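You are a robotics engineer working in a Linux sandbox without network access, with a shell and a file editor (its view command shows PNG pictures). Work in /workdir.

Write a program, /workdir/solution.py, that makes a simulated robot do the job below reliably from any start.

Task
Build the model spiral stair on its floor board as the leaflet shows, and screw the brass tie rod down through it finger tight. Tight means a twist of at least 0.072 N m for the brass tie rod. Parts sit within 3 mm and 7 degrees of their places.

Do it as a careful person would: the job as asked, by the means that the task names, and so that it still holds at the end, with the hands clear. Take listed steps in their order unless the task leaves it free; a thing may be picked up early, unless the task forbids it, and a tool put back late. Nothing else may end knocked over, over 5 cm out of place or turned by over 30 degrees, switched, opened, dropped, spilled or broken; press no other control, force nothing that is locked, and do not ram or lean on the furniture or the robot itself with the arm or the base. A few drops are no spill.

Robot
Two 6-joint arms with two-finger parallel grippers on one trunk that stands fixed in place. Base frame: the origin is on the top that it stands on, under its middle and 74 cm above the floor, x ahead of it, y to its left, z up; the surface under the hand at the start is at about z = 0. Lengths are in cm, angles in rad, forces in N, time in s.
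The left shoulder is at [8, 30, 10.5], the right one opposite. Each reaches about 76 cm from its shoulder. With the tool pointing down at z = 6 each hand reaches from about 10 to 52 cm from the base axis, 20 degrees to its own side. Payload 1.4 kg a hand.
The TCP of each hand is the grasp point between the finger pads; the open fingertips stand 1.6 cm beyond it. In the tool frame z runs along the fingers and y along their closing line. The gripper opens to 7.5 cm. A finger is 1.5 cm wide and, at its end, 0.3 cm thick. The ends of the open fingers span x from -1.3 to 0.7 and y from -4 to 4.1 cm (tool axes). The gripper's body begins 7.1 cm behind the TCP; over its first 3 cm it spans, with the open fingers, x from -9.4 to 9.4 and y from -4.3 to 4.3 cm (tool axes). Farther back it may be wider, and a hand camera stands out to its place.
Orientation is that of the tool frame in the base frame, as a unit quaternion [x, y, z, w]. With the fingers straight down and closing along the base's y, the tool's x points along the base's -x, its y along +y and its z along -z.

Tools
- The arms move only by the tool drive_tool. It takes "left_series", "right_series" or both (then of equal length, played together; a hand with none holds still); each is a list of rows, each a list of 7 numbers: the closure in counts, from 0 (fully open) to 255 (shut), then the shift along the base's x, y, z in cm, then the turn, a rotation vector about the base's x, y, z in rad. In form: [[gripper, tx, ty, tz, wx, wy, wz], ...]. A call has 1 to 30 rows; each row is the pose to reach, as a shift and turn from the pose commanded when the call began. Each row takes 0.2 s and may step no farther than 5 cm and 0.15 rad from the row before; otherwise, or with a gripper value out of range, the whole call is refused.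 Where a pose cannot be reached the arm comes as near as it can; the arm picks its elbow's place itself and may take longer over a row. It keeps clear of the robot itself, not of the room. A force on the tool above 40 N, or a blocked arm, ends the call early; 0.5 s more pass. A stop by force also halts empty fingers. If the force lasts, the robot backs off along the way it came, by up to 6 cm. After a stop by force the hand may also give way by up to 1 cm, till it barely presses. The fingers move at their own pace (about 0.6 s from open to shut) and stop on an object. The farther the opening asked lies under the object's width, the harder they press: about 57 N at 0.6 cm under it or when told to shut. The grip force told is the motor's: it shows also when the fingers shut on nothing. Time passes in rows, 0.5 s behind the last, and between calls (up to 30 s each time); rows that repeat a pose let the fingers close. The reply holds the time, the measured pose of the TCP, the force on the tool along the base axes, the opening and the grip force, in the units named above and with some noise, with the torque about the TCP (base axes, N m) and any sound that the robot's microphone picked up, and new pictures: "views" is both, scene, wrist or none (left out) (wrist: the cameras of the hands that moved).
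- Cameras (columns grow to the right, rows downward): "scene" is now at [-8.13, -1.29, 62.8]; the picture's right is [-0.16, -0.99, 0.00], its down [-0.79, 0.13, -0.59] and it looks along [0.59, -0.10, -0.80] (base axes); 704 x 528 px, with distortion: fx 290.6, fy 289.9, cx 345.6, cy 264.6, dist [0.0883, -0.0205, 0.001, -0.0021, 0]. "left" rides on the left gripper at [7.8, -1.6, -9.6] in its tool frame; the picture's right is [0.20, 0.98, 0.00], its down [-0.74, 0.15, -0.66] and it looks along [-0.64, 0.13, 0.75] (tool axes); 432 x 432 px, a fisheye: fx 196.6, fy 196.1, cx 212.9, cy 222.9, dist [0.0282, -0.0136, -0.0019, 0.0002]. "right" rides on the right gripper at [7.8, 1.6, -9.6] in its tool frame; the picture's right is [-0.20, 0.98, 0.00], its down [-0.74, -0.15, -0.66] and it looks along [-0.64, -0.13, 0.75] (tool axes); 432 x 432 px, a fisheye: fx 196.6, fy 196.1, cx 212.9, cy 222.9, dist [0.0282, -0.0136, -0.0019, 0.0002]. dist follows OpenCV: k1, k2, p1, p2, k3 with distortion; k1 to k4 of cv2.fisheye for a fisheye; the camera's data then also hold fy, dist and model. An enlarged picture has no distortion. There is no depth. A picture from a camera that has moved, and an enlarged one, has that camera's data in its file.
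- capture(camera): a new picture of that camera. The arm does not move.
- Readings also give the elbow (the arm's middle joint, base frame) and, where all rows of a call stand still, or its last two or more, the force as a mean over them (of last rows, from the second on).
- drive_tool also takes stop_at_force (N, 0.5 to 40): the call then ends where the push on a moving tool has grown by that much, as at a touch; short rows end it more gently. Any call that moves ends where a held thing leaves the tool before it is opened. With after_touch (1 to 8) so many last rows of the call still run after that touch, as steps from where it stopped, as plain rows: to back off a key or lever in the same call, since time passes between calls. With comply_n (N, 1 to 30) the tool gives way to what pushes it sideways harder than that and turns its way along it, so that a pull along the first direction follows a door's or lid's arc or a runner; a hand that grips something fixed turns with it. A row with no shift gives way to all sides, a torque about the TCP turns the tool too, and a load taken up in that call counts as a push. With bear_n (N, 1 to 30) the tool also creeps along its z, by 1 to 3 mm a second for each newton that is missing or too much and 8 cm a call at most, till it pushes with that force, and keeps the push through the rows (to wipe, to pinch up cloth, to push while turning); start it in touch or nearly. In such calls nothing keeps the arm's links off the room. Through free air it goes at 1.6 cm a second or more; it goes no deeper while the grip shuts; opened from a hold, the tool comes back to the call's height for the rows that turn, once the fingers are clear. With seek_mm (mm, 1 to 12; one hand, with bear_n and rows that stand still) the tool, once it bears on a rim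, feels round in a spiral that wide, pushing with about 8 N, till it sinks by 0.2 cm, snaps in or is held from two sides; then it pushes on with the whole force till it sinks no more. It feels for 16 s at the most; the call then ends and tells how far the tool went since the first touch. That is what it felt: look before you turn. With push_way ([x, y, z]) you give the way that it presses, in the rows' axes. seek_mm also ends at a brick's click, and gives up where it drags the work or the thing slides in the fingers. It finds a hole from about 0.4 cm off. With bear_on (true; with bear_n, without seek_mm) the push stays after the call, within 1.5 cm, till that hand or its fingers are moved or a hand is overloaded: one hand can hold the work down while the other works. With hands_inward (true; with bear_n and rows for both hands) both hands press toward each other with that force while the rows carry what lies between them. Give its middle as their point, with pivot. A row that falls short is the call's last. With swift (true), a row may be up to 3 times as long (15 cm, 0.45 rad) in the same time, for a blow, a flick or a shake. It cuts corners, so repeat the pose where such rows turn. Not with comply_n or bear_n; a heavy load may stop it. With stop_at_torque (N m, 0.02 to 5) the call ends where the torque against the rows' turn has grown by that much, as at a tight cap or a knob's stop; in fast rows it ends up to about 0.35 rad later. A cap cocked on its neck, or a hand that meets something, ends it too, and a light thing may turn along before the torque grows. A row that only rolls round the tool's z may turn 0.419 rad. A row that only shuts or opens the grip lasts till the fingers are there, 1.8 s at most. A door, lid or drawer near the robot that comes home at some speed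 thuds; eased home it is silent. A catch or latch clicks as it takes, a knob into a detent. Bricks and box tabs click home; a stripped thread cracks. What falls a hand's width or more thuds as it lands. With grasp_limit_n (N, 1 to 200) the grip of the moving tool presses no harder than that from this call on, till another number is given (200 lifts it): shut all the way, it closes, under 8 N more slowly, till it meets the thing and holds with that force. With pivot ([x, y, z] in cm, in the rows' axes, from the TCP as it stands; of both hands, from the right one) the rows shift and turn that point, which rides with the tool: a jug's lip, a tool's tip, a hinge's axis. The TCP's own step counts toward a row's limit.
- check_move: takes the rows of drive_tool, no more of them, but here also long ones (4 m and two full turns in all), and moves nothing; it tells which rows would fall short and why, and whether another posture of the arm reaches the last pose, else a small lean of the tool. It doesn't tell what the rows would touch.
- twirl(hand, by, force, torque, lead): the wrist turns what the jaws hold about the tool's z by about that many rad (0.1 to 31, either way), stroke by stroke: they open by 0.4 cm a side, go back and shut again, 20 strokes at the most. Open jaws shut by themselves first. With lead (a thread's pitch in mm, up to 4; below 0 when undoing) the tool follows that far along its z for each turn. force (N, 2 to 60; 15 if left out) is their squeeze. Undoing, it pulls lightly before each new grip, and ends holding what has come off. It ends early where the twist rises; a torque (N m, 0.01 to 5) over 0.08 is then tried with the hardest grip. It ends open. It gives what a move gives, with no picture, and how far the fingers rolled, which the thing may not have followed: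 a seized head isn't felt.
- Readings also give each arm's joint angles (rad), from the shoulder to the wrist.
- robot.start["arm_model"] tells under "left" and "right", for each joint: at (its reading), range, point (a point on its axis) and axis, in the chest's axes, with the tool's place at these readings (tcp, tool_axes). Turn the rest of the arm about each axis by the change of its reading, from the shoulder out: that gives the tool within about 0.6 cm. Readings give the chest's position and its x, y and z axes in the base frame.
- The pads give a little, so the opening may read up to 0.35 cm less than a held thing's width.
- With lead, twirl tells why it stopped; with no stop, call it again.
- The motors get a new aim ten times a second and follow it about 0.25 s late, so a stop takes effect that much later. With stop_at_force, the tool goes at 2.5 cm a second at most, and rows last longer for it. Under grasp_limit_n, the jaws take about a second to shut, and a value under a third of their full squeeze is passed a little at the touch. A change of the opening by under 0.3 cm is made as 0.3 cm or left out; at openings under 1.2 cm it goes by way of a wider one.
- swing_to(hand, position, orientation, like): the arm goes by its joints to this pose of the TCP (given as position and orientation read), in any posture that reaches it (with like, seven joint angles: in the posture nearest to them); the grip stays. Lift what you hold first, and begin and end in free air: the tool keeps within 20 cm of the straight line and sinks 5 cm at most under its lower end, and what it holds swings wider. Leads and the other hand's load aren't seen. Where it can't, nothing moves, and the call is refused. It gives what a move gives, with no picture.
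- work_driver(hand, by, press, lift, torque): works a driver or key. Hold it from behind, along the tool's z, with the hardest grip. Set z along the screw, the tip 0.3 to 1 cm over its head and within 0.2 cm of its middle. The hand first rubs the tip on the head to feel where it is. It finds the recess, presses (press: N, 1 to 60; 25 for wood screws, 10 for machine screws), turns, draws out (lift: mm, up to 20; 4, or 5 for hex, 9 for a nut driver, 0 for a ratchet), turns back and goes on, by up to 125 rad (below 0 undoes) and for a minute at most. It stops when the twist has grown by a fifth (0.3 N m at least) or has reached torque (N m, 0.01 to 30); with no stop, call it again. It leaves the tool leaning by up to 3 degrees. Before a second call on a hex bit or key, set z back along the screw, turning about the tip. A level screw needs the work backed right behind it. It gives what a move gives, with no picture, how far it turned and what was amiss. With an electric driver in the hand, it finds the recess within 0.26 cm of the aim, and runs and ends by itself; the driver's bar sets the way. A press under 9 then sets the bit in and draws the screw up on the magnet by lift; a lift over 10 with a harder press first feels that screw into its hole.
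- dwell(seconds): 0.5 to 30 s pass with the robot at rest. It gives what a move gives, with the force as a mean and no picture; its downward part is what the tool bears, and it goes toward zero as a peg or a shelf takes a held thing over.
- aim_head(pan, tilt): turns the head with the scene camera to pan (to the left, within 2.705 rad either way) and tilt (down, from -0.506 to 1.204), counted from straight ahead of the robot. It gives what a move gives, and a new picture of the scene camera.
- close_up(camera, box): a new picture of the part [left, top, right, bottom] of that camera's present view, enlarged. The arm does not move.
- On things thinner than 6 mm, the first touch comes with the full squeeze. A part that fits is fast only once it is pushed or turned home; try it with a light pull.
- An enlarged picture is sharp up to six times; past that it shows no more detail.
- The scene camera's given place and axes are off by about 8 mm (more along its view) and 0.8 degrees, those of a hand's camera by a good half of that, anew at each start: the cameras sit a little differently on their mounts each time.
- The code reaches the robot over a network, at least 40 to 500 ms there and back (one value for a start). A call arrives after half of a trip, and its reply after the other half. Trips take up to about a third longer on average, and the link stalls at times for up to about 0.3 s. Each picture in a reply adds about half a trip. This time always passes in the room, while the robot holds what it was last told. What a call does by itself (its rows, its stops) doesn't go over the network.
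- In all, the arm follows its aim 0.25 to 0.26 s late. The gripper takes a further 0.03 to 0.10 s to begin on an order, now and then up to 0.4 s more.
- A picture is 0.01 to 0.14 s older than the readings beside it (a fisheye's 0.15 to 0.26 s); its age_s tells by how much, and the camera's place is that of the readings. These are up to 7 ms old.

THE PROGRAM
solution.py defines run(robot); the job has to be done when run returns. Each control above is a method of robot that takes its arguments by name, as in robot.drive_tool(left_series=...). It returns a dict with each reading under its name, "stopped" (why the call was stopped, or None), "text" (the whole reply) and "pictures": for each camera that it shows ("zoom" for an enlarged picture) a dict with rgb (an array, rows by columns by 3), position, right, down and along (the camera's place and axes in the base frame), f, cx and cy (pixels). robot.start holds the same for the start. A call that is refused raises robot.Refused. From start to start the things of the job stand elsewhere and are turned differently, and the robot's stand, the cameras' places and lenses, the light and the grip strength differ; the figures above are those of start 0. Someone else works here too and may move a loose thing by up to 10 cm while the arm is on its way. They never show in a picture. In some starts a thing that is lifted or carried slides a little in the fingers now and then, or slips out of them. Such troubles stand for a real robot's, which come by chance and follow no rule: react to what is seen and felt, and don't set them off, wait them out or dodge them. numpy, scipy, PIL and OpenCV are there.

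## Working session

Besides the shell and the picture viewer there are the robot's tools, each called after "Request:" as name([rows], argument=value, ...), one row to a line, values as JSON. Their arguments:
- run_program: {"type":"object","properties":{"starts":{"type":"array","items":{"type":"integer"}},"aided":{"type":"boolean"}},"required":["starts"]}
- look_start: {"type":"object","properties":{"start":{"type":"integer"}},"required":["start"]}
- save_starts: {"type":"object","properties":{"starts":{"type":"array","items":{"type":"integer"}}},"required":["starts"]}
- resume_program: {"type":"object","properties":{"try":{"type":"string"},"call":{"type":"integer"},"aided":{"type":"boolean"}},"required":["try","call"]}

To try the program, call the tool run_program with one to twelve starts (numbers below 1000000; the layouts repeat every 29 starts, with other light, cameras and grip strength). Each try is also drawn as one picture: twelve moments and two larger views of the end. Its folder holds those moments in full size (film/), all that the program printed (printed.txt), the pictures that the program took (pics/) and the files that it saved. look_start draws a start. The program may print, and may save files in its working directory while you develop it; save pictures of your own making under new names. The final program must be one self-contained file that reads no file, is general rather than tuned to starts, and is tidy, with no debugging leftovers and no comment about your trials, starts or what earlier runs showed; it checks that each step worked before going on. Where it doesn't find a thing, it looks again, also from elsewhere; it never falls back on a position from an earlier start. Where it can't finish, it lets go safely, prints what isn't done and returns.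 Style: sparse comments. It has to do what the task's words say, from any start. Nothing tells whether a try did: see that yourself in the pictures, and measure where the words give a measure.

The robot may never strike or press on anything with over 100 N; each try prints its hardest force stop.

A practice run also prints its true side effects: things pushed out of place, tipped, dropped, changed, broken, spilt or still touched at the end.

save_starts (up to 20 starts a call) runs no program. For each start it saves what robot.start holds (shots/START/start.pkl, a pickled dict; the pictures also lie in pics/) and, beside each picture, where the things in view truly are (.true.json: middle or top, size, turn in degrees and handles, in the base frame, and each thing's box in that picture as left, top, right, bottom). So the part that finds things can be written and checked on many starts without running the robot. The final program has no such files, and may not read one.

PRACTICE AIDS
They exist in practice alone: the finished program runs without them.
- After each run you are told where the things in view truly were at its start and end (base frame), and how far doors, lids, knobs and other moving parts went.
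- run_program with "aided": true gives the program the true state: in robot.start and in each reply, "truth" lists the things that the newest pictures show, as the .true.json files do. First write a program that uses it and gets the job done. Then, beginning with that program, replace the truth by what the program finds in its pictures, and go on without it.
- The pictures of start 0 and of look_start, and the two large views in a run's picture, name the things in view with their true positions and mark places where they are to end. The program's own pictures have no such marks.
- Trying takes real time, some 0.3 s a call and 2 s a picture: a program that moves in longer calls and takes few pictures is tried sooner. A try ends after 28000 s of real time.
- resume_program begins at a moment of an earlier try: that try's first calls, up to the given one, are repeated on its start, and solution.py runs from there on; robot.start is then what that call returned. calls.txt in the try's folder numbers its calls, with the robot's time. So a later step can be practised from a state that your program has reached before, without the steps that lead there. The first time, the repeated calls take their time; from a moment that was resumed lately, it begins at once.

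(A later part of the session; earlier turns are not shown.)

```bash
cd /workdir && cat src/f_1world.py src/e_plan.py
```

```text
# ---------------------------------------------------------------- what stands where

HUB_BOX = block([-1.3, 2.5], [-1.3, 1.3], [0, RISE + SPIGOT])


class Thing:
    def __init__(self, kind, T, quality=0.0):
        self.kind, self.T, self.quality = kind, T, quality
        self.failures = 0

    @property
    def body(self):
        return self.kind.solids, self.T

    @property
    def balls(self):
        return carried(self.T, self.kind.balls)

    @property
    def fallen(self):
        return self.T[2, 2] < 0.99 or self.T[2, 3] > 0.6

    def distance(self, other):
        return np.linalg.norm(self.T[:2, 3] - other.T[:2, 3])


class Hold:
    """A thing in a hand, with its pose L in the tool's frame and, if it is to be set down, the spot for that."""

    def __init__(self, arm, thing, L, spot=None):
        self.arm, self.thing, self.kind, self.L, self.spot = arm, thing, thing.kind, L, spot
        self.gap, self.failures = arm.gap, 0

    @property
    def lost(self):
        return self.arm.gap < 0.85 * self.gap - 0.2


def detect(kinds, view, hiding, low, high, most=7, guesses=()):
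    """Things of these kinds that the view shows between two corners of the table, the surest first."""
    maps, found = evidence(view, hiding), []
    for kind in kinds:
        for score, T in search(kind.pattern, view, maps, low, high, most=most) + [(0.55, T) for T in guesses]:
            if score > 0.4:
                T, share, agree = fit(kind.solids, T, [view], hiding, 1.0 if kind.name == BOARD.name else 0.5,
                                      sigma=(1, 1, 0.5, 0.03, 0.03, 0.2))
                DBG.say('   detect', kind.name, score, show(T), share, agree, level=2)  #D
                if share > 0.6 and agree > 30 and share + score > 1.25:
                    found.append(Thing(kind, T, share + score))
    found.sort(key=lambda f: -f.quality)
    return [f for i, f in enumerate(found) if all(f.distance(g) > 2.2 for g in found[:i])]


def recognise(kinds, view, hiding, place, guesses=()):
    """The part that lies anyhow near this place of an enlarged view, or None."""
    maps, best = evidence(view, hiding), (0, None)
    spots = dark_spots(view, maps, place[:2] - 3, place[:2] + 3, 2)
    guesses = list(guesses) + [pose(T[:3, :3], spot - T[:3, :3] @ HUB_MIDDLE) for T in guesses for spot in spots]
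    for kind in kinds:
        for i, T in enumerate(guesses + [T for spot in spots for T in search_fallen(kind, view, maps, spot)]):
            T = fit(kind.solids, T, [view], hiding, 0.7, sigma=[1] * 3 + [0.01 if i < len(guesses) else 0.3] * 3)[0]
            T, share, agree = fit(kind.solids, T, [view], hiding, 0.25)
            if share > 0.7 and agree > 50 and share * agree > best[0]:
                best = share * agree, Thing(kind, T, share + 0.5)
    DBG.say('recognise', place, len(spots), best[0], best[1] and (best[1].kind.name, best[1].quality, best[1].T[:3, 2], best[1].T[:3, 3]))  #D
    DBG.draw('fallen', [view], [best[1].body] if best[1] else [], hiding)  #D
    return best[1]


def kind_at(level):
    return TREAD if level < TREADS else LANDING


def fit_rod(L, views, others, reach, **options):
    """Fits the rod from several places along its own axis, where its long edges give no hold."""
    fits = []
    for slide in np.linspace(-reach, reach, 1 + 2 * int(reach / 0.25)) if reach >= 0.25 else [0]:
        T = fit(ROD.solids, L @ pose(None, slide * UP), views, others, min(reach, 0.6), **options)[0]
        fits.append(fit(ROD.solids, T, views, others, 0.15, **options))
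    return max(fits, key=lambda f: f[2])


class World:
    """The board, the stack on it (in the board's frame), the loose parts and the rod."""
    CELLS = np.array([[x, y, 0.5] for x in range(4, 54, 2) for y in range(-84, 86, 2)])

    def __init__(self, link):
        self.link = link
        self.arms = [Arm(link, side) for side in ('left', 'right')]
        self.board = self.rod = self.stand = self.leaflet = self.held = self.whole = None
        self.stack, self.parts, self.tight, self.upset = [], [], False, False
        self.back = 44.0
        self.unseen = np.ones(len(self.CELLS))
        self.scene_fix = np.eye(4)

    @property
    def area(self):
        """The corners of the table's part that is to be searched."""
        middle, half = (self.board.T[1, 3], 48) if self.board else (0, 56)
        return np.array([[0, middle - half], [54, middle + half]])

    def stacked(self, levels=None):
        """The parts on the board; with levels, as they will stand when there are so many."""
        poses = self.stack if levels is None else [seat(k) for k in range(levels)]
        return [Thing(kind_at(k), self.board.T @ T) for k, T in enumerate(poses)]

    def stair_model(self):
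        return BOARD.solids + [s for k, T in enumerate(self.stack) for s in placed(kind_at(k).solids, T)]

    def stair(self, view):
        """The board with its stack as one thing to search this view for."""
        kind = copy.copy(BOARD)
        kind.solids = self.stair_model()
        if self.stack:
            kind.pattern = seen_pattern(kind.solids, apply(inv(self.board.T), view.eye))
        return kind

    def fixed(self, levels=None):
        return [t for t in (self.board, self.rod, self.stand) if t] + (self.stacked(levels) if self.board else [])

    def things(self, skip=None):
        return [t for t in self.fixed() + self.parts if t is not skip]

    def missing(self, kind):
        return (TREADS if kind is TREAD else 1) - sum(t.kind is kind for t in self.things() + [self.held] if t)

    def load(self, arm):
        if self.held and self.held.arm is arm:
            return carried(self.held.L, self.held.kind.balls)
        return None

    def room(self, arm, things):
        """What this arm has to keep clear of, with the other one parked."""
        balls = [strung([0, 0, 3], [0, 0, 55], 3.3), np.c_[ring(3, 1.5, 10), np.full(10, 2)]]
        bases = np.array([a.chain.base for a in self.arms])
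        for base in bases:
            balls.append(strung(base + UP, base + 10.8 * UP, 5.2))
            balls += [strung(base + [x, -8.3, z], base + [x, 8.3, z], r) for x, z, r in ((-2, 0, 1.9), (2, 0, 1.9), (0, 2.7, 2.9))]
        other = self.arms[arm is self.arms[0]]
        T, joints = other.chain.links(other.parked)
        line = np.vstack([joints, apply(T, [[-4.4, 0, -7], [0, 0, -1]])])
        balls += [strung(a, b, 6.0) for a, b in zip(line, line[1:])] + [strung(*apply(T, [[0, 0, -12], [8, 0, -10]]), 3)]
        self.back = max([self.back] + [max(t.balls[:, 0].max() + 0.8, t.T[0, 3] + 5) for t in self.things()])
        obstacles = np.vstack([t.balls for t in things + [self.leaflet] if t] + [np.zeros((0, 4))])
        return Room(obstacles, np.vstack(balls), 18.6 if self.missing(ROD) else 6.5, self.back, bases)

    def arm_bodies(self):
        bodies = []
        for arm in self.arms:
            T, joints = arm.links(arm.joints)
            line = np.vstack([arm.chain.base, joints, apply(T, [[-4.4, 0, -9]])])
            bodies += [([Solid(tube(a, b, 4.2), HAND) for a, b in zip(line, line[1:])], np.eye(4)), (arm.body()[0], T)]
        if self.held:
            bodies.append((self.held.kind.solids, self.held.arm.tool @ self.held.L))
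        return bodies

    def scene(self, points=None):
        """A picture of the scene camera; with points, an enlarged one that takes them in."""
        box = None
        if points is not None:
            uv, size = self.whole.project(points), np.array([self.whole.w, self.whole.h])
            half = size * np.clip((np.ptp(uv, axis=0) / size).max(), 1 / 6, 1) / 2
            middle = np.clip((uv.min(0) + uv.max(0)) / 2, half, size - half)
            box = np.r_[middle - half, middle + half]
        return self.link.picture('scene', box).moved(self.scene_fix)

    def pick_out(self, kind, hiding):
        """One large thing anywhere on the table, from the scene camera."""
        for score, guess in search(kind.pattern, self.whole, evidence(self.whole, hiding), *self.area, cell=0.4, most=3):
            close = self.scene(apply(guess, block([-11, 11], [-11, 11], [0, 14])))
            for found in detect([kind], close, hiding, guess[:2, 3] - 3, guess[:2, 3] + 3, 1):
                DBG.say(kind.name, show(found.T), found.quality)  #D
                DBG.draw('find', [close], [(kind.solids, found.T)])  #D
                return found.T
        return None

    def find_board(self):
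        self.whole = self.scene()
        T = self.pick_out(self.stair(self.whole), self.arm_bodies())
        if T is None and self.stack:
            T = self.pick_out(BOARD, self.arm_bodies())
        if T is not None:
            self.board = Thing(BOARD, upright(T))
            level = self.board.T @ inv(T)
            self.scene_fix, self.whole = level @ self.scene_fix, self.whole.moved(level)
        return T is not None

    def board_in_place(self):
        view = self.scene(apply(self.board.T, block([-10, 10], [-10, 10], [0, 8])))
        T, share, agree = fit(self.stair_model(), self.board.T, [view], self.arm_bodies(), 0.5)
        DBG.say('board in place', between(self.board.T, T) * U, share, agree)  #D
        return share > 0.5 and agree > 60 and np.linalg.norm(between(self.board.T, T) * [1, 1, 0, 0, 0, 15]) < 0.8

    def find_stack(self):
        """Looks which part is the topmost: the one that was to come next, the last one or the one before."""
        hiding, known = self.arm_bodies(), self.stack
        for level in range(min(len(known), TREADS), max(len(known) - 3, -1), -1):
            self.stack = known[:level]
            solids, place = kind_at(level).solids, self.board.T @ (known + [seat(level)])[level]
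            view = self.scene(apply(place, block([-7, 7], [-7, 7], [-2, 6])))
            others = hiding + [(self.stair_model(), self.board.T)]
            T, share, agree = max((fit(solids, place @ pose(rz(twist)), [view], others, 0.4, sigma=(1, 1, 1e-3, 0.003, 0.003, 0.1))
                                   for twist in (0, -0.06, 0.06)), key=lambda f: f[1])
            miss = between(self.board.T @ seat(level), T)
            DBG.say('stack level', level, miss * U, share, agree)  #D
            DBG.draw('level', [view], [(solids, T)], others)  #D
            if share > 0.5 and agree > 60 and np.linalg.norm(miss[:3]) < 0.45 and np.abs(miss[3:]).max() < 0.12:
                self.stack = [seat(k) @ pose(rz(miss[5] * (k + 1) / (level + 1))) for k in range(level + 1)]
                return True
            if level < len(known) and share > 0.4:
                self.stack = known
                return False
        self.stack = known if len(known) > 1 else []
        return not self.stack

    def watch(self, guess, reach=0.5, box=HUB_BOX):
        """The scene camera's picture of the column's top and the landing's pose in it; None if it isn't seen."""
        view, hiding = self.scene(apply(guess, box)), self.arm_bodies()
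        below = inv(self.stack[-1])
        model = LANDING.solids + [s for T in self.stack[-3:-1] for s in placed(TREAD.solids, below @ T)]
        T = fit(model, guess, [view], hiding, reach, sigma=(1, 1, 0.01, 0.05, 0.05, 0.05))[0]
        T, share, agree = fit(model, T, [view], hiding, 0.15, sigma=(1, 1, 0.01, 0.05, 0.05, 0.05))
        DBG.say('   watch', show(T), share, agree)  #D
        DBG.draw('watch', [view], [(model, T)], hiding)  #D
        return (view, T) if share > 0.6 and agree > 150 else None

    def rod_in_column(self, lowest, highest):
        """The height of the rod's tip, if it stands in the column between these."""
        seen = self.watch(self.board.T @ self.stack[-1], 0.8, block([-2, 2], [-2, 2], [-2, highest + 3]))
        if seen is None:
            return None
        view, B = seen[0], seen[1] @ inv(self.stack[-1])
        hiding = self.arm_bodies() + [(self.stair_model(), B)]
        T, share, agree = fit_rod(B @ pose(None, (lowest + highest) / 2 * UP), [view], hiding, (highest - lowest) / 2,
                                  sigma=(0.05, 0.05, 1, 1e-3, 1e-3, 1e-3))
        DBG.say('rod in column', show(inv(B) @ T), share, agree)  #D
        DBG.draw('column', [view], [(ROD.solids, T)], hiding)  #D
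        return (inv(B) @ T)[2, 3] if share > 0.5 and agree > 20 else None

    def find_rod(self):
        known, self.rod = self.threaded and self.rod.T[2, 3], None
        hiding = self.arm_bodies() + [(self.stair_model(), self.board.T)]
        if len(self.stack) > TREADS:
            height = self.rod_in_column(ROD_REST - 0.5, ROD_REST + 1) or known
            if height:
                self.rod = Thing(ROD, pose(None, self.board.T[:3, 3] + height * UP))
                return
        T = self.pick_out(RACK, hiding)
        if T is not None:
            self.put_rack(T)

    def put_rack(self, T):
        self.rod, self.stand = Thing(ROD, pose(None, [T[0, 3], T[1, 3], ROD_FOOT])), Thing(STAND, upright(T))

    @property
    def threaded(self):
        return self.rod is not None and self.rod.distance(self.board) < 2 and len(self.stack) > TREADS

    def find_leaflet(self):
        maps = evidence(self.whole, self.arm_bodies() + [self.board.body])
        score, T = search(LEAFLET.pattern, self.whole, maps, self.board.T[:2, 3] + [9, -36], (66, self.board.T[1, 3] + 36), cell=0.5, turns=180, most=1)[0]
        DBG.say('leaflet', score, show(T))  #D
        if score > 0.5 and abs(heading(T)) < 0.6:
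            self.leaflet, self.back = Thing(LEAFLET, T), max(self.back, T[0, 3] - 0.5)

    def find_parts(self):
        """Finds the loose parts in enlarged pictures of the scene camera."""
        hiding = self.arm_bodies() + [t.body for t in self.fixed()]
        kinds = [TREAD, LANDING] if len(self.stack) < TREADS else [LANDING]
        found, tiles = [], []
        xs, ys = np.linspace(*self.area[:, 0], 3), np.linspace(*self.area[:, 1], 4)
        for (x0, x1), (y0, y1) in itertools.product(zip(xs, xs[1:]), zip(ys, ys[1:])):
            tiles.append((self.scene(block([x0 - 3, x1 + 3], [y0 - 3, y1 + 3], [0, 7])), (x0 - 1, y0 - 1), (x1 + 1, y1 + 1)))
            found += detect(kinds, tiles[-1][0], hiding, *tiles[-1][1:])
        for f in sorted(found, key=lambda f: -f.quality):
            if all(f.distance(p) > 2.2 for p in self.parts) and self.missing(f.kind) > 0:
                self.parts.append(Thing(f.kind, upright(f.T), f.quality))
        for tile in tiles:
            self.find_fallen(*tile, self.arm_bodies(), self.scene)

    def find_fallen(self, view, low, high, hiding, enlarge):
        """Once something has gone wrong, looks closely at all that may be a part lying anyhow, while any is missing."""
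        if not self.upset or max(self.missing(TREAD), self.missing(LANDING)) <= 0:
            return
        for spot in dark_spots(view, evidence(view, hiding + [t.body for t in self.things()]), low, high, 6):
            kinds = [kind for kind in (TREAD, LANDING) if self.missing(kind) > 0]
            if kinds:
                close = enlarge(spot + block([-6, 6], [-6, 6], [-1, 4]))
< truncated lines 289-326 >
... * (cdist(self.CELLS[:, :2], before[:, :2]).min(1) < 3)
        self.unseen *= 1 - 0.97 * self.shown(self.whole, self.arm_bodies() + [t.body for t in self.fixed()], self.CELLS)

    @staticmethod
    def shown(view, hiding, cells):
        """How well, from 0 to 1, the view would show a part at each of these places."""
        points = (cells[:, None] + np.vstack([np.zeros(3), ring(2.5, 0, 5)])).reshape(-1, 3)
        rays = points - view.eye
        free = view.inside(view.project(points), 6) & (rays @ view.T[:3, 2] > 0)
        free[free] = cast(hiding, view.eye, unit(rays[free]))[0] > np.linalg.norm(rays[free], axis=1) - 0.3
        sharp = np.clip((40 - np.linalg.norm(cells - view.eye, axis=1)) / 12, 0, 1) if view.fisheye else 1
        return free.reshape(len(cells), -1).mean(1) ** 3 * sharp

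    def glance(self, arm, centre, span=14, target=None):
        """Looks at the table with a hand camera; corrects the arm by the parts known, and the parts by the picture."""
        local = arm.look()
        tool = arm.tool
        hiding = [(arm.body()[0], tool)] + [t.body for t in self.fixed()]
        found = detect([TREAD, LANDING], local.moved(tool), hiding, centre - span, centre + span)
        pairs = [(p, f, p.T[:2, 3] - f.T[:2, 3]) for f in found for p in self.parts
                 if f.kind is p.kind and not p.fallen and np.abs(between(f.T, p.T)[3:]).max() < 0.17 and f.distance(p) < 3.2]
        if pairs:
            p, f, _ = max(pairs, key=lambda a: sum(np.linalg.norm(a[2] - b[2]) < 1.2 for b in pairs)
                          + 0.5 * (a[0] is target) - 0.01 * np.linalg.norm(a[1].T[:3, 3] - tool[:3, 3]))
            DBG.say('glance innovation', between(f.T, p.T) * U, len(found), len(pairs))  #D
            arm.anchor(inv(tool) @ f.T, p.T)
        view, seen = local.moved(arm.tool), []
        for f in found:
            T = arm.tool @ inv(tool) @ f.T
            T[:3, 3] = view.eye + (T[:3, 3] - view.eye) * view.eye[2] / (view.eye[2] - T[2, 3])
            f.T = upright(T)
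            same = [p for p in self.parts if p not in seen and p.distance(f) < 2.5]
            if not same and self.missing(f.kind) <= 0:
                same = [p for p in self.parts if p not in seen and p.kind is f.kind and p.distance(f) < 14
                        and all(p.distance(g) > 2.5 for g in found)]
            if same:
                part = min(same, key=f.distance)
                sure = f.quality > 1.5 and (part.distance(f) > 3 or np.linalg.norm(f.T[:3, 3] - view.eye) < 24)
                if (sure or part is target and not part.fallen) and (part.kind is f.kind or f.quality > part.quality):
                    if part.distance(f) > 0.8:  #D
                        DBG.say('part moved', show(part.T), show(f.T))  #D
                    part.kind, part.T = f.kind, f.T
                    seen.append(part)
            elif self.missing(f.kind) > 0 and f.quality > 1.4:
                DBG.say('new part', f.kind.name, show(f.T), f.quality)  #D
                self.parts.append(f)
                seen.append(f)
        DBG.draw('glance', [view], [p.body for p in seen], [(arm.body()[0], arm.tool)])  #D
        if target is None:
            self.find_fallen(view, centre - span, centre + span, [(arm.body()[0], arm.tool)], arm.closer)
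        near = np.abs(self.CELLS[:, :2] - centre).max(1) < span
        self.unseen[near] *= 1 - 0.9 * self.shown(view, hiding, self.CELLS[near])
        return seen
# ---------------------------------------------------------------- keeping clear

@functools.lru_cache(None)
def hand_shape(side, gap):
    """Six-sided blocks that hold the fingers, the gripper and its camera: their planes and their corners."""
    g, cam = gap / 2, 1.7 if side == 'right' else -1.7
    fingers = np.vstack([block([-0.7, 0.45], [-g - 0.25, g + 0.25], [1.6]), block([-6.5, 0.45], [-g - 2.4, g + 2.4], [-4.8])])
    pieces = [fingers, block([-8.5, 0.7], [-g - 2.5, g + 2.5], [-7, -4.6]), block([-9.4, 0.9], [-4.5, 4.5], [-10.1, -6.3]),
              block([-9, -1], [-4, 4], [-17, -10]), block([-1, 7], [cam / 2 - 1.3, cam / 2 + 1.3], [-14.5, -10]),
              block([6.4, 10], [cam - 1.7, cam + 1.7], [-12, -8.4])]
    solids = [Solid(points, HAND) for points in pieces]
    return np.vstack([s.normals for s in solids]), np.hstack([s.offsets for s in solids]), np.vstack(pieces)


def hand_distance(points, shape):
    outside = np.maximum(points @ shape[0].T - shape[1], 0)
    return np.sqrt(np.square(outside).reshape(len(points), len(shape[1]) // 6, 6).sum(2).min(1))


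def strung(a, b, radius):
    n = int(np.linalg.norm(np.subtract(b, a)) / (0.6 * radius)) + 2
    return np.c_[np.linspace(a, b, n), np.full(n, radius)]


class Room:
    """Obstacles as balls, over a floor that things not yet seen may reach up to, and in front of the leaning leaflets."""
    CLUTTER, LEAFLET_SLOPE = 2.5, 0.5

    def __init__(self, balls, body, floor, back, bases):
        self.balls, self.body, self.floor, self.back, self.bases = balls, body, floor, back, bases

    def clearance(self, arm, qs, gap, load=None, low=False):
        """Least distance at each row of joint angles. With low, fingers and load may go down to the table,
        and it is left to the robot to judge a close pass of its own body."""
        T, joints = arm.links(np.atleast_2d(qs))
        R, p = T[:, :3, :3], T[:, :3, 3]
        shape = hand_shape(arm.side, round(gap, 1))
        corners = shape[2] if load is None else np.vstack([load[:, :3], shape[2]])
        span = np.linalg.norm(corners - [0, 0, -6], axis=1).max() + 4
        along = np.linspace(0, 1, 6)[:, None, None]
        upper, fore, neck = (joints[:, k] + along * (joints[:, k + 1] - joints[:, k]) for k in range(3))
        fore = np.vstack([fore, neck]).reshape(-1, 3)

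        def distance(balls):
            least = np.full(len(T), 4.0)
            i, j = np.nonzero(cdist(p - 6 * R[:, :, 2], balls[:, :3]) - balls[:, 3] < span)
            local = np.einsum('nk,nkl->nl', balls[j, :3] - p[i], R[i])
            apart = hand_distance(local, shape)
            if load is not None and len(local):
                apart = np.minimum(apart, cdist(local, load[:, :3]).min(1) - load[0, 3])
            np.minimum.at(least, i, apart - balls[j, 3])
            tall = balls[balls[:, 2] + balls[:, 3] > fore[:, 2].min() - 10]
            return np.minimum(least, (cdist(fore, tall[:, :3]) - tall[:, 3]).min(1, initial=9).reshape(12, -1).min(0) - 4.2)

        # The robot keeps its hand cameras wide of the arms' bases.
        lens = np.linspace([9.8, 2, -11.1], [10.5, 2, -5], 3) * [1, -np.sign(arm.chain.base[1]), 1] @ R.transpose(0, 2, 1) + p[:, None]
        lens[..., 2] = np.maximum(lens[..., 2] - 8.6, 0)
        lens = (np.linalg.norm(lens[:, None] - self.bases[:, None], axis=3) - [7.4, 5.9, 4.4]).min((1, 2))
        upper = hand_distance(np.einsum('snk,nkl->snl', upper - p, R).reshape(-1, 3), shape).reshape(6, -1).min(0) - 4.0
        own = np.min([distance(self.body), lens, upper], 0)
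        outer = corners @ R.transpose(0, 2, 1) + p[:, None]
        return np.min([distance(self.balls), np.maximum(own, 0.35 + 0.13 * own) if low else own,
                       outer[:, -32 if low else 0:, 2].min(1) - (self.CLUTTER if low else self.floor),
                       (self.back + self.LEAFLET_SLOPE * outer[..., 2] - outer[..., 0]).min(1)], 0)

    def route(self, arm, goal, gap, load=None):
        """Corners of a free path through joint space, or None."""
        start = arm.joints
        rng = np.random.default_rng(1)
        ends = np.array([start, goal])
        at_ends = self.clearance(arm, ends, gap, load)

        def apart(A, B):
            return (cdist(arm.chain.fk(A)[:, :3, 3], arm.chain.fk(B)[:, :3, 3]) + 12 * cdist(A, B, 'chebyshev'))

        def free(qs, margin):
            need = np.minimum(margin, (at_ends - 0.3 + 0.12 * apart(qs, ends)).min(1))
            return self.clearance(arm, qs, gap, load) >= need

        for margin, count in ((2.5, 0), (2.5, 250), (2.0, 600), (1.2, 900)):
            share = np.clip(rng.uniform(-0.5, 1.5, (count, 1)), 0, 1)
            T = arm.chain.fk(start + share * (goal - start))
            spread = rng.choice([3, 6, 12], count)[:, None]
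            T[:, :3, 3] += np.c_[rng.normal(size=(count, 2)) * spread, rng.uniform(0, 14, count)]
            out = rz(np.arctan2(T[:, 1, 3] - arm.chain.base[1], T[:, 0, 3] - arm.chain.base[0]))
            T[:, :3, :3] = (out @ about(1, -rng.uniform(0, 0.5, count)) @ rz(rng.normal(size=count) * 0.3)
                            @ out.transpose(0, 2, 1) @ T[:, :3, :3])
            vias = arm.chain.ik(T)
            vias = vias[arm.chain.spare(vias) > 0.06]
            nodes = np.vstack([ends, vias[free(vias, margin + 0.3)][:200] if len(vias) else vias])
            cost = apart(nodes, nodes) + 8
            checked = set()
            for _ in range(350):
                lengths, before = dijkstra(cost, indices=1, return_predecessors=True)
                if np.isinf(lengths[0]):
                    break
                way = [0]
                while way[-1] != 1:
                    way.append(before[way[-1]])
                for a, b in zip(way, way[1:]):
                    if (a, b) not in checked:
                        if not free(np.linspace(nodes[a], nodes[b], 2 + int(cost[a, b] / 2)), margin).all():
                            cost[a, b] = cost[b, a] = np.inf
                            break
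                        checked.add((a, b))
                else:
                    return nodes[way[1:]]
        return None


# ---------------------------------------------------------------- grasps

Grasps = collections.namedtuple('Grasps', 'poses cost puts')


def standing_grasps(kind):
    """All ways to take a standing part: tool poses in the part's frame, each with a cost of its own.
    Those by the handrail serve only to move it to a better place."""
    tilts = np.linspace(-0.42, 0.7, 9)
    yaw, tilt = (a.ravel() for a in np.meshgrid(np.radians(np.arange(0, 360, 12)), tilts))
    middle, half = np.mean(kind.fan), np.ptp(kind.fan) / 2
    over_plate = np.abs(np.abs(wrap(yaw - middle)) - np.pi / 2) < half + 0.55
    height = np.where(over_plate, 0.6, 0.35) + np.maximum(0, -0.29 * np.cos(tilt) - 1.29 * np.sin(tilt))
    corner = np.c_[-0.4 * np.cos(yaw), -0.4 * np.sin(yaw), height]
    T = np.array([pose(R, c - R @ [0.4, 0, 1.6]) for R, c in zip(tool_axes(yaw, tilt), corner)])
    railing = kind.balls[kind.balls[:, 2] > 0.8]
    railing = railing[np.hypot(railing[:, 0], railing[:, 1]) > 4, :3]
    room = np.array([min(hand_distance(apply(inv(raised(t, h)), railing), hand_shape(side, OPEN)).min()
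                         for h in (0, 1.5, 3) for side in ('left', 'right')) for t in T])
    hidden = np.clip(np.abs(wrap(yaw + np.pi - middle + 0.25)) - 1.7, 0, 2)
    cost = 3 * np.abs(tilt - 0.42) + 6 * np.clip(0.27 - tilt, 0, 1) + 0.6 * over_plate + 0.9 * hidden + 1 / np.clip(room, 0.1, 2.5)

    side, lean = (a.ravel() for a in np.meshgrid([-np.pi / 2, np.pi / 2], np.linspace(-1, 1, 9) * (0.64 if kind is TREAD else 0.3)))
    rail = [pose(R, polar(6, *kind.post) - R @ [-0.4, 0, 0.5]) for R in tool_axes(kind.post[0] + side, lean)]
    poses = np.vstack([T[room > 0.7], rail])
    return Grasps(poses, np.r_[cost[room > 0.7], 5 + 2 * np.abs(lean)], poses)


def finger_room(tool, points, gap=OPEN, heights=(0, 0.7, 1.5, 3, 5)):
    """The least distance of the fingers from these points, with the tool at these heights over its pose."""
    local = apply(inv(tool), points - np.multiply.outer(heights, UP)[:, None])
    return min((local @ s.normals.T - s.offsets).max(-1).min() for s in gripper_model(gap))


def setting(kind, grasp):
    """The pose over its place in which a part so held is let go, as near upright as the hand can bring it; and the cost."""
    leans = tool_axes(0, np.linspace(-0.7, 0.8, 16))[:, None] @ about(0, np.linspace(-0.6, 0.6, 13))
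    ups = leans[..., 2, :].reshape(-1, 3) @ grasp[:3, :3].T
    hand = np.vstack([hand_shape(side, OPEN)[2][-32:] for side in ('left', 'right')])
    part, fingers, body = ((points @ ups.T).min(0) for points in (kind.skin, apply(grasp, FINGERTIPS), apply(grasp, hand)))
    height = np.max([-part, 0.4 - fingers, Room.CLUTTER + 0.4 - body], 0)
    cost = 6 * np.square(np.arccos(np.clip(ups[:, 2], -1, 1))) + 2.5 * (height + part)
    return pose(onto(ups[cost.argmin()], UP), height[cost.argmin()] * UP), cost.min()


def fallen_grasps(kind, T):
    """Ways to take a part that lies at T by its hub or its post, each with the tool's pose for putting it on its feet."""
    turns = tool_axes(*(a.ravel() for a in np.meshgrid(*[np.radians(np.arange(0, 360, 10))] * 2)))
    sites = [(z * UP, 2.4) for z in (0.75, 1.15)] + [(polar(6, kind.post[0], z), 0.7) for z in (1.5, 2.8, 4.2)]
    poses, costs, puts, skin = [], [], [], apply(T, kind.skin)
    for (site, width), R in itertools.product(sites, turns[(T[:3, :3] @ turns)[:, 2, 2] < -0.7]):
        grasp = pose(R, site - R @ [-0.3, 0, 0.95])
        if apply(T @ grasp, FINGERTIPS)[:, 2].min() < 0.1 or finger_room(T @ grasp, skin, width, [0]) < 0.08:
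            continue
        room = finger_room(T @ grasp, skin)
        if room > 0.15:
            rest, cost = setting(kind, grasp)
            poses.append(grasp)
            puts.append(rest @ grasp)
            costs.append(cost + 0.4 / room + 1.5 * by_rail(grasp) + 2 * (finger_room(puts[-1], kind.skin) < 0.1))
    return Grasps(np.reshape(poses, (-1, 4, 4)), np.array(costs), np.reshape(puts, (-1, 4, 4)))


def by_rail(grasps):
    return np.hypot(grasps[..., 0, 3], grasps[..., 1, 3]) > 4


def hover(grasps):
    """How far the hand goes straight down to a part, and up with it."""
    return np.where(by_rail(grasps), 4.0, 8.0)


GRASPS = {kind: standing_grasps(kind) for kind in (TREAD, LANDING)}
FINGERTIPS = np.vstack([s.points for s in gripper_model(OPEN)])


def effort(arm, room, stages, grasps, heights=0, leeway=0):
    """How awkward each grasp is while its part goes through these poses; infinite where it can't be done.
    Leeway, from 0 to 1, gives up the margins."""
    tools = np.array(stages)[:, None] @ grasps
    tools[..., 2, 3] += heights
    qs = arm.solve(tools)
    spare = arm.chain.spare(qs).min(0) + 0.1 * leeway
    clear = np.zeros(len(grasps))
    ok = spare > 0.07
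    for q in arm.barred:
        ok &= np.abs(qs - q).max(2).min(0) > 0.07
    if ok.any():
        clear[ok] = room.clearance(arm, qs[:, ok].reshape(-1, 6), OPEN, low=True).reshape(len(stages), -1).min(0) + 0.45 * leeway
    reach = np.linalg.norm(stages[0][:2, 3] - arm.chain.base[:2])
    cost = 0.25 / np.clip(spare, 0.01, 0.4) + 2 / np.clip(clear, 0.01, 3) + (max(reach - 34, 0) / 9) ** 2
    return np.where(ok & (clear > 0.2), cost, np.inf)


def lift_effort(arm, room, T, grasps, leeway=0):
    return effort(arm, room, [T] * 3, grasps, np.outer([0, 0.4, 1], hover(grasps)), leeway)
```

```bash
cd /workdir && sed -n 548,612p runs/037_start23/log.txt | cut -c1-240; ls runs/037_start23 | grep -E "d03[89]|d040"
```

```text
[383 465s] STATE 0383
[383 465s] plan [(6, 2, 5.1), (7, 1, 4.3), (8, 3, 7.5), (9, 0, 30.0)]
[383 465s] CHOSE right tread [ 20.9  -29.96   0.    -1.89   0.     0.  ] grasp yaw 60.0 tilt 0.42 [-0.34 -0.6   2.22] False
[383 465s] route left 2 [[21.0, 35.0, 27.0], [22.0, 52.0, 24.0]]
[385 472s] route right 1 [[21.0, -31.0, 10.0]]
[388 478s]    detect tread 0.809 [ 17.98 -31.47  -0.44   0.87   0.75  -0.12] 0.426 93
[388 478s]    detect tread 0.765 [ 22.48 -27.48   0.02  16.95  -0.67  -0.55] 0.439 63
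[388 478s]    detect tread 0.45 [ 26.5  -20.48   0.12 -15.9   -0.35  -0.  ] 0.423 35
[388 478s]    detect tread 0.403 [  30.92  -20.7    -0.17 -172.68   -0.07   -0.12] 0.534 50
[388 478s]    detect tread 0.402 [ 28.69 -20.73  -0.13  -3.24  -0.36   0.13] 0.588 41
[388 478s]    detect landing 0.556 [ 17.9  -31.76   0.04 -16.1    0.6   -0.68] 0.195 73
[388 478s]    detect landing 0.528 [  22.65  -27.23   -0.39 -132.8     0.14   -0.31] 0.207 70
[388 478s]    detect landing 0.408 [  23.19  -16.5     0.01 -113.92   -0.31   -0.06] 0.369 56
[388 478s]    detect landing 0.406 [ 26.56 -20.77  -0.12 139.48   0.21  -0.24] 0.254 36
[389 478s] recognise [ 20.9  -29.96   0.75] 1 0 None
[389 478s] SETBACK a tread is gone pick:1854 < step:2064 < advance:2461 < proceed:2492 < work:2512
[389 478s] STATE 0389
[390 482s] route right 1 [[17.0, -54.0, 25.0]]
[394 488s]    detect floor board 0.871 [31.69 -7.72 -0.05  0.05 -0.07 -0.03] 0.882 2076
[394 488s] floor board [31.69 -7.72 -0.05  0.05 -0.07 -0.03] 1.753
[395 488s] stack level 6 [ 0.68 -0.09  0.   -0.01  0.01  4.66] 0.249 84
[396 488s] stack level 5 [-0.03 -0.07 -0.    0.11  0.07  0.08] 0.914 324
[397 488s]    detect rod in its stand 0.879 [ 24.62  18.77  -0.18 179.63  -1.64   1.04] 0.734 246
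[397 488s] rod in its stand [ 24.62  18.77  -0.18 179.63  -1.64   1.04] 1.613
[398 488s]    detect tread 0.978 [ 20.92 -29.98  -0.2   -1.85   0.48  -0.49] 0.972 175
[398 488s]    detect tread 0.908 [ 26.37 -24.62  -0.15  22.46   0.45  -0.34] 0.984 179
[398 488s]    detect tread 0.431 [ 22.25 -56.41   0.05 -93.     0.01  -0.01] 0.178 3
[398 488s]    detect tread 0.417 [  11.2   -34.19   -0.   -104.35    0.02   -0.05] 0.27 11
[398 488s]    detect landing 0.573 [ 26.01 -24.5   -0.03 -26.31   0.23  -0.36] 0.291 95
[398 488s]    detect landing 0.568 [ 20.92 -29.99  -0.19  -1.83   0.33  -0.38] 0.405 119
[398 488s]    detect landing 0.4 [ 10.8  -34.17  -0.   116.08   0.07  -0.03] 0.294 10
[399 488s]    detect tread 0.948 [ 26.42 -24.65  -0.23  22.31   0.46  -0.28] 0.978 189
[399 488s]    detect landing 0.613 [ 26.38 -24.62  -0.16  16.69   0.5    0.17] 0.223 72
[400 488s]    detect tread 0.441 [ 2.05 26.43 -0.03 13.45 -0.21  0.01] 0.415 26
[400 488s]    detect tread 0.419 [  2.15  34.49  -0.05 -86.99  -0.17  -0.08] 0.301 22
[400 488s]    detect tread 0.405 [ 2.88 37.76  0.01 29.57  0.2  -0.13] 0.495 20
[400 488s]    detect landing 0.414 [ 2.22 26.58  0.    6.47 -0.05  0.05] 0.322 21
[401 488s]    detect tread 0.937 [ 26.42 -24.66  -0.25  22.31   0.43  -0.29] 0.969 232
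[401 488s]    detect tread 0.839 [  46.23  -35.84   -0.23 -123.24   -0.16   -0.1 ] 0.865 174
[401 488s]    detect landing 0.995 [  46.29  -35.9    -0.34 -122.92    0.24   -0.36] 0.986 346
[401 488s]    detect landing 0.574 [ 26.44 -24.67  -0.28  22.27   0.42  -0.25] 0.429 160
[401 488s]    detect landing 0.42 [ 47.94 -41.35  -0.06 118.49   0.05  -0.53] 0.308 103
[401 488s]    detect landing 0.406 [ 44.03 -35.33   0.03 -95.14   0.08   0.29] 0.253 94
[402 488s]    detect tread 0.971 [ 26.42 -24.66  -0.24  22.25   0.41  -0.25] 0.979 288
[402 488s]    detect tread 0.559 [ 46.27 -16.65  -0.17  90.75   0.11  -0.24] 0.965 144
[402 488s]    detect tread 0.457 [ 50.82 -15.99  -0.06 -24.31  -0.14   0.75] 0.284 65
[402 488s]    detect tread 0.405 [ 50.63 -20.72   0.02  44.42  -0.08   0.63] 0.189 47
[402 488s]    detect landing 0.622 [ 26.47 -24.7   -0.34 -22.62   0.09   0.06] 0.327 172
[402 488s]    detect landing 0.409 [ 54.53 -10.47  -0.04  64.12   0.09   0.19] 0.157 59
[403 488s] parts [('l', 46.0, -36.0, -123.0), ('t', 21.0, -30.0, -2.0), ('t', 26.0, -25.0, 22.0), ('t', 46.0, -17.0, 91.0)]
[403 488s] plan [(6, 1, 5.1), (7, 2, 4.3), (8, 3, 7.5), (9, 0, 30.0)]
[403 488s] CHOSE right tread [ 20.92 -29.98   0.    -1.85   0.     0.  ] grasp yaw 60.0 tilt 0.42 [-0.34 -0.6   2.22] False
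[403 488s] route right 1 [[21.0, -31.0, 10.0]]
[406 498s]    detect tread 0.837 [ 18.04 -31.53  -0.43   1.67   0.81   0.13] 0.429 94
[406 498s]    detect tread 0.772 [ 22.47 -27.53  -0.    18.3   -0.89   0.09] 0.431 59
[406 498s]    detect tread 0.458 [ 26.31 -20.5    0.06 -14.11   0.06  -0.  ] 0.508 39
[406 498s]    detect tread 0.402 [  30.84  -20.92   -0.06 -175.88   -0.27   -0.03] 0.569 50
[406 498s]    detect landing 0.533 [ 17.99 -31.56  -0.3    1.39   0.91  -0.76] 0.299 112
[406 498s]    detect landing 0.493 [  22.61  -27.24   -0.35 -136.49   -0.19   -0.53] 0.176 59
[406 498s]    detect landing 0.413 [ 26.9  -20.86  -0.02 140.5    0.02   0.11] 0.241 34
[406 498s]    detect landing 0.411 [  23.67  -16.6     0.04 -111.53   -0.33    0.29] 0.33 49
[407 498s] recognise [ 20.92 -29.98   0.75] 1 0 None
[407 498s] SETBACK a tread is gone pick:1854 < step:2064 < advance:2461 < proceed:2492 < work:2512
[407 498s] STATE 0407
[408 501s] route right 1 [[17.0, -54.0, 25.0]]
d0382_sight.jpg
d0388_glance.jpg
d0389_fallen.jpg
d0394_find.jpg
d0395_level.jpg
d0396_level.jpg
d0397_find.jpg
d0406_glance.jpg
d0407_fallen.jpg
```

View /workdir/runs/037_start23/d0388_glance.jpg

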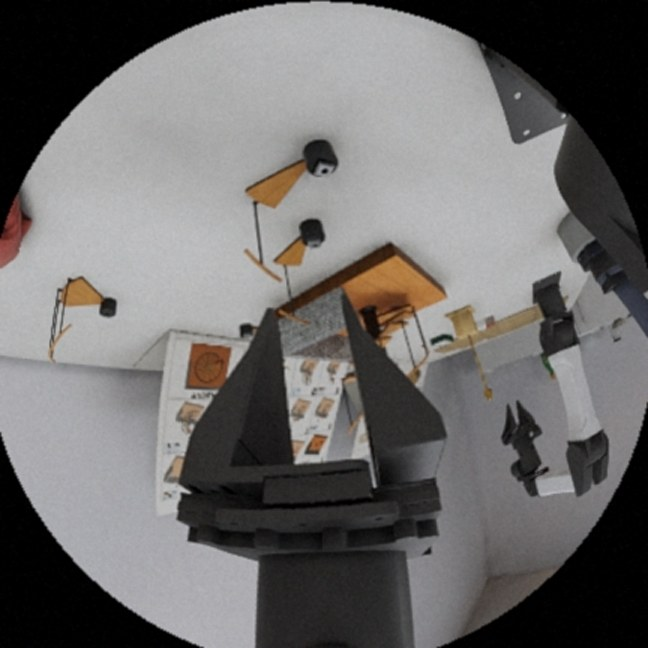

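```bash
cd /workdir && sed -n 334,420p runs/037_start23/log.txt | cut -c1-260 | grep -v "   detect"; grep -n "anchor" runs/037_start23/log.txt | grep right | cut -c1-250 | tail -30; cat src/z_dbg.py | head -70
```

```text
[251 313s] STATE 0251
[251 313s] plan [(5, 4, 8.7), (6, 2, 4.3), (7, 1, 3.9), (8, 3, 6.4), (9, 0, 8.7)]
[251 313s] CHOSE right tread [  47.05   -1.86    0.   -103.66    0.      0.  ] grasp yaw 108.0 tilt 0.42 [ 0.21 -0.65  2.22] False
[251 313s] route right 2 [[33.0, -2.0, 17.0], [46.0, -2.0, 10.0]]
[254 318s] glance innovation [-1.06 -0.36 -0.46 -0.44 -0.06  0.51] 2 2
[258 321s] near [-3.07 -0.52 -2.29 -6.09 -6.43  4.49] 0.678
[259 325s]     settle [-0.05 -1.54 -8.08 -0.24  0.32 -0.01]
[260 326s]       pulse [  0.     0.    31.09 -25.89   7.26   0.  ] got [  0.21  -2.65  10.21 -12.3    9.15   0.3 ] slack [ 0.    0.   17.   11.82 12.7   0.  ]
[260 326s]     settle [-1.42 -0.75 -7.1   0.01  0.81  0.18]
[261 328s]       pulse [  0.     0.    26.24 -18.09   0.     1.74] got [ 0.48  0.95  9.14 -6.37  0.55  4.59] slack [ 0.    0.   23.   17.82  0.   13.55]
[261 328s]     settle [-0.77 -0.74 -4.17  0.04  0.64  0.41]
[262 329s]       pulse [  0.     0.    15.43 -10.81   0.    -4.31] got [ 1.08  0.57  5.96 -3.12 -0.56 -6.84] slack [ 0.    0.   29.   23.82  0.   19.08]
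[262 329s]     settle [ 0.13 -0.65 -2.21  0.28  0.47 -0.02]
[263 331s]       pulse [ 0.    0.    8.62 -7.37  3.21  0.  ] got [  0.87  -2.96  12.6  -11.87   1.98   0.24] slack [ 0.    0.   34.   28.   11.57  0.  ]
[263 331s]     settle [ 0.13 -0.82 -0.54  0.3   0.63 -0.02]
[265 333s] gripped 0.08 0.0 [-0.77 -0.32  0.54  0.69 -0.14  0.02]
[265 333s] SETBACK the grasp missed pick:1883 < step:2064 < advance:2461 < proceed:2492 < work:2512
[265 333s] STATE 0265
[269 340s] route right 2 [[33.0, -44.0, 24.0], [17.0, -56.0, 25.0]]
[273 346s] floor board [31.66 -7.71 -0.1   0.06 -0.24  0.03] 1.734
[274 346s] stack level 5 [ 0.34 -0.08 -0.   -0.01  0.   -4.16] 0.252 85
[275 346s] stack level 4 [-0.35  0.06 -0.    0.05 -0.    0.07] 0.963 262
[276 346s] rod in its stand [  24.54   18.8    -0.07 -179.93   -0.93    0.25] 1.629
[283 346s] recognise [ 10.75 -33.21   1.5 ] 1 0 None
[284 346s] recognise [ 21.5  -54.71   1.5 ] 1 0 None
[285 346s] recognise [  2.   -25.71   1.5 ] 1 0 None
[286 346s] recognise [ 13.5  -36.71   1.5 ] 1 0 None
[287 346s] recognise [ 2.25 36.04  1.5 ] 1 0 None
[288 346s] recognise [ 2.   26.29  1.5 ] 1 0 None
[289 346s] recognise [ 7.   24.79  1.5 ] 1 0 None
[290 346s] recognise [ 34.5  -54.71   1.5 ] 1 0 None
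[291 346s] recognise [ 33.5  -48.46   1.5 ] 1 0 None
[292 346s] recognise [ 31.75 -51.71   1.5 ] 1 0 None
[293 346s] recognise [ 34.25 -45.21   1.5 ] 1 0 None
[294 346s] recognise [45.5  -2.21  1.5 ] 1 0 None
[295 346s] recognise [31.25 36.04  1.5 ] 1 0 None
[296 346s] recognise [31.75 32.04  1.5 ] 1 0 None
[296 346s] parts [('l', 46.0, -36.0, -123.0), ('t', 26.0, -25.0, 22.0), ('t', 21.0, -30.0, -2.0), ('t', 46.0, -17.0, 91.0)]
[296 346s] explore right 43.944 [46.46 -5.39  0.5 ] [ 49.14 -14.03  12.49]
[296 346s] route right 1 [[49.0, -14.0, 12.0]]
import pickle, time, os
np.set_printoptions(precision=2, suppress=True, linewidth=220)
class Dbg:
    def __init__(self):
        self.log = []; self.n = 0; self.k = 0; self.t = 0; self.level = 2; self.data = []; self.truth = None; self.quiet = False; self.out = None; self.setbacks = []; self.patience = 99
    def call(self, name, args, reply):
        self.n += 1; self.t = reply.get('t', self.t)
        if reply.get('truth'): self.truth = reply['truth']
        self.log.append((name, args, {k: v for k, v in reply.items() if k not in ('pictures', 'truth')}))
        if reply.get('stopped'): self.say('STOPPED', reply['stopped'])
        txt = reply.get('text', '')
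        for line in txt.split('\n'):
            if any(w in line.lower() for w in ('sound', 'heard', 'thud', 'click', 'crack', 'short', 'slip', 'slid')) and name != 'check_move': self.say('TEXT', line[:200])
    def say(self, *a, level=1):
        if level <= self.level:
            if self.out is None: self.out = open('log.txt', 'w', buffering=1)
            print(f'[{self.n} {self.t:.0f}s]', *[round(float(x), 3) if isinstance(x, (float, np.floating)) else x for x in a], file=self.out)
    def draw(self, tag, views, bodies, hidden=()):
        if self.quiet: return
        ims = []
        for view in views:
            k = 1.5 if view.w < 500 else 1
            im = cv2.resize(np.clip(np.ascontiguousarray(view.rgb[:, :, ::-1]) * 1.15, 0, 255).astype(np.uint8), None, fx=k, fy=k, interpolation=cv2.INTER_CUBIC)
            for i, (S, T) in enumerate(bodies):
                c = contour(S, T, view, [b for j, b in enumerate(bodies) if j != i] + list(hidden), 5.0)
                if not c: continue
                uv = view.project(apply(T, c['local']))
                off, st = find_edges(view, uv, c['normal'], c['step'], 3)
                for u, o, s in zip(uv, off, st):
                    cv2.circle(im, tuple(np.round(((u + 0.5) * k - 0.5) * 16).astype(int)), 16, (0, 255, 0) if abs(o) < 1.3 and s > 7 else (255, 0, 255), -1, cv2.LINE_AA, 4)
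            ims.append(im)
        H = max(i.shape[0] for i in ims)
        cv2.imwrite(f'd{self.n:04d}_{tag}.jpg', np.hstack([np.pad(i, ((0, H - i.shape[0]), (0, 0), (0, 0))) for i in ims]), [cv2.IMWRITE_JPEG_QUALITY, 88])
    def keep(self, tag, views, **info):
        vs = []
        for v in views:
            v = copy.copy(v); v.rgb = cv2.imencode('.png', np.clip(v.rgb, 0, 255).round().astype(np.uint8))[1]; vs.append(v.__dict__)
        self.data.append((tag, self.n, vs, info))
    def anchor(self, arm, q, true):
        import sys
        self.data.append(('anchor', self.n, [], dict(side=arm.side, q=q, true=true, by=sys._getframe(2).f_code.co_name, miss=between(arm.links(q)[0], true))))
    def true(self, name):
        return [v for t in self.truth or [] if t['name'] == name for v in (*np.round(t.get('centre'), 2).tolist(), t.get('yaw'))]
    def where(self):
        import traceback, sys
        return ' < '.join(f'{f.name}:{f.lineno}' for f in traceback.extract_tb(sys.exc_info()[2])[::-1])
    def check(self, b):
        if not b.world.held: save_state(b, f'{self.n:04d}')
    def setback(self, b, trouble):
        self.setbacks.append(trouble[:50]); save_state(b, f'{self.n:04d}')
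        if len(self.setbacks) >= self.patience: raise KeyboardInterrupt
    def save(self):
        pickle.dump((self.log, self.data), open('data.pkl', 'wb'))
DBG = Dbg()
def show(T): return np.r_[T[:3, 3], np.degrees([heading(T), math.atan2(T[0, 2], T[2, 2]), math.atan2(T[1, 2], T[2, 2])])]
U = np.array([10, 10, 10, 57.3, 57.3, 57.3])
class Resumed:
    def __init__(self, robot, start):
        self.r = robot
        first = pickle.load(open(f'/workdir/shots/{start}/start.pkl', 'rb'))
        self.start = {**first, **robot.start, 'pictures': first['pictures']}
    def __getattr__(self, name): return getattr(self.r, name)
def save_state(b, tag):
    w = b.world
    th = lambda t: t and (t.kind.name, t.T)
    arms = [{k: ({**v.__dict__, 'rgb': None} if k == 'camera' and v else v) for k, v in a.__dict__.items() if k not in ('link', 'chain')} for a in b.arms]
    pickle.dump(dict(arms=arms, things={k: th(getattr(w, k)) for k in ('board', 'rod', 'stand', 'leaflet')}, parts=[th(p) for p in w.parts], held=w.held and (w.held.arm.side, th(w.held.thing), w.held.L), whole=w.whole and {**w.whole.__dict__, 'rgb': None}, rest={k: getattr(w, k) for k in ('stack', 'back', 'unseen', 'scene_fix')}), open(f'state_{tag}.pkl', 'wb'))
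    DBG.say('STATE', tag, level=2)
def load_state(b, path):
    d = pickle.load(open(path, 'rb')); w = b.world
```

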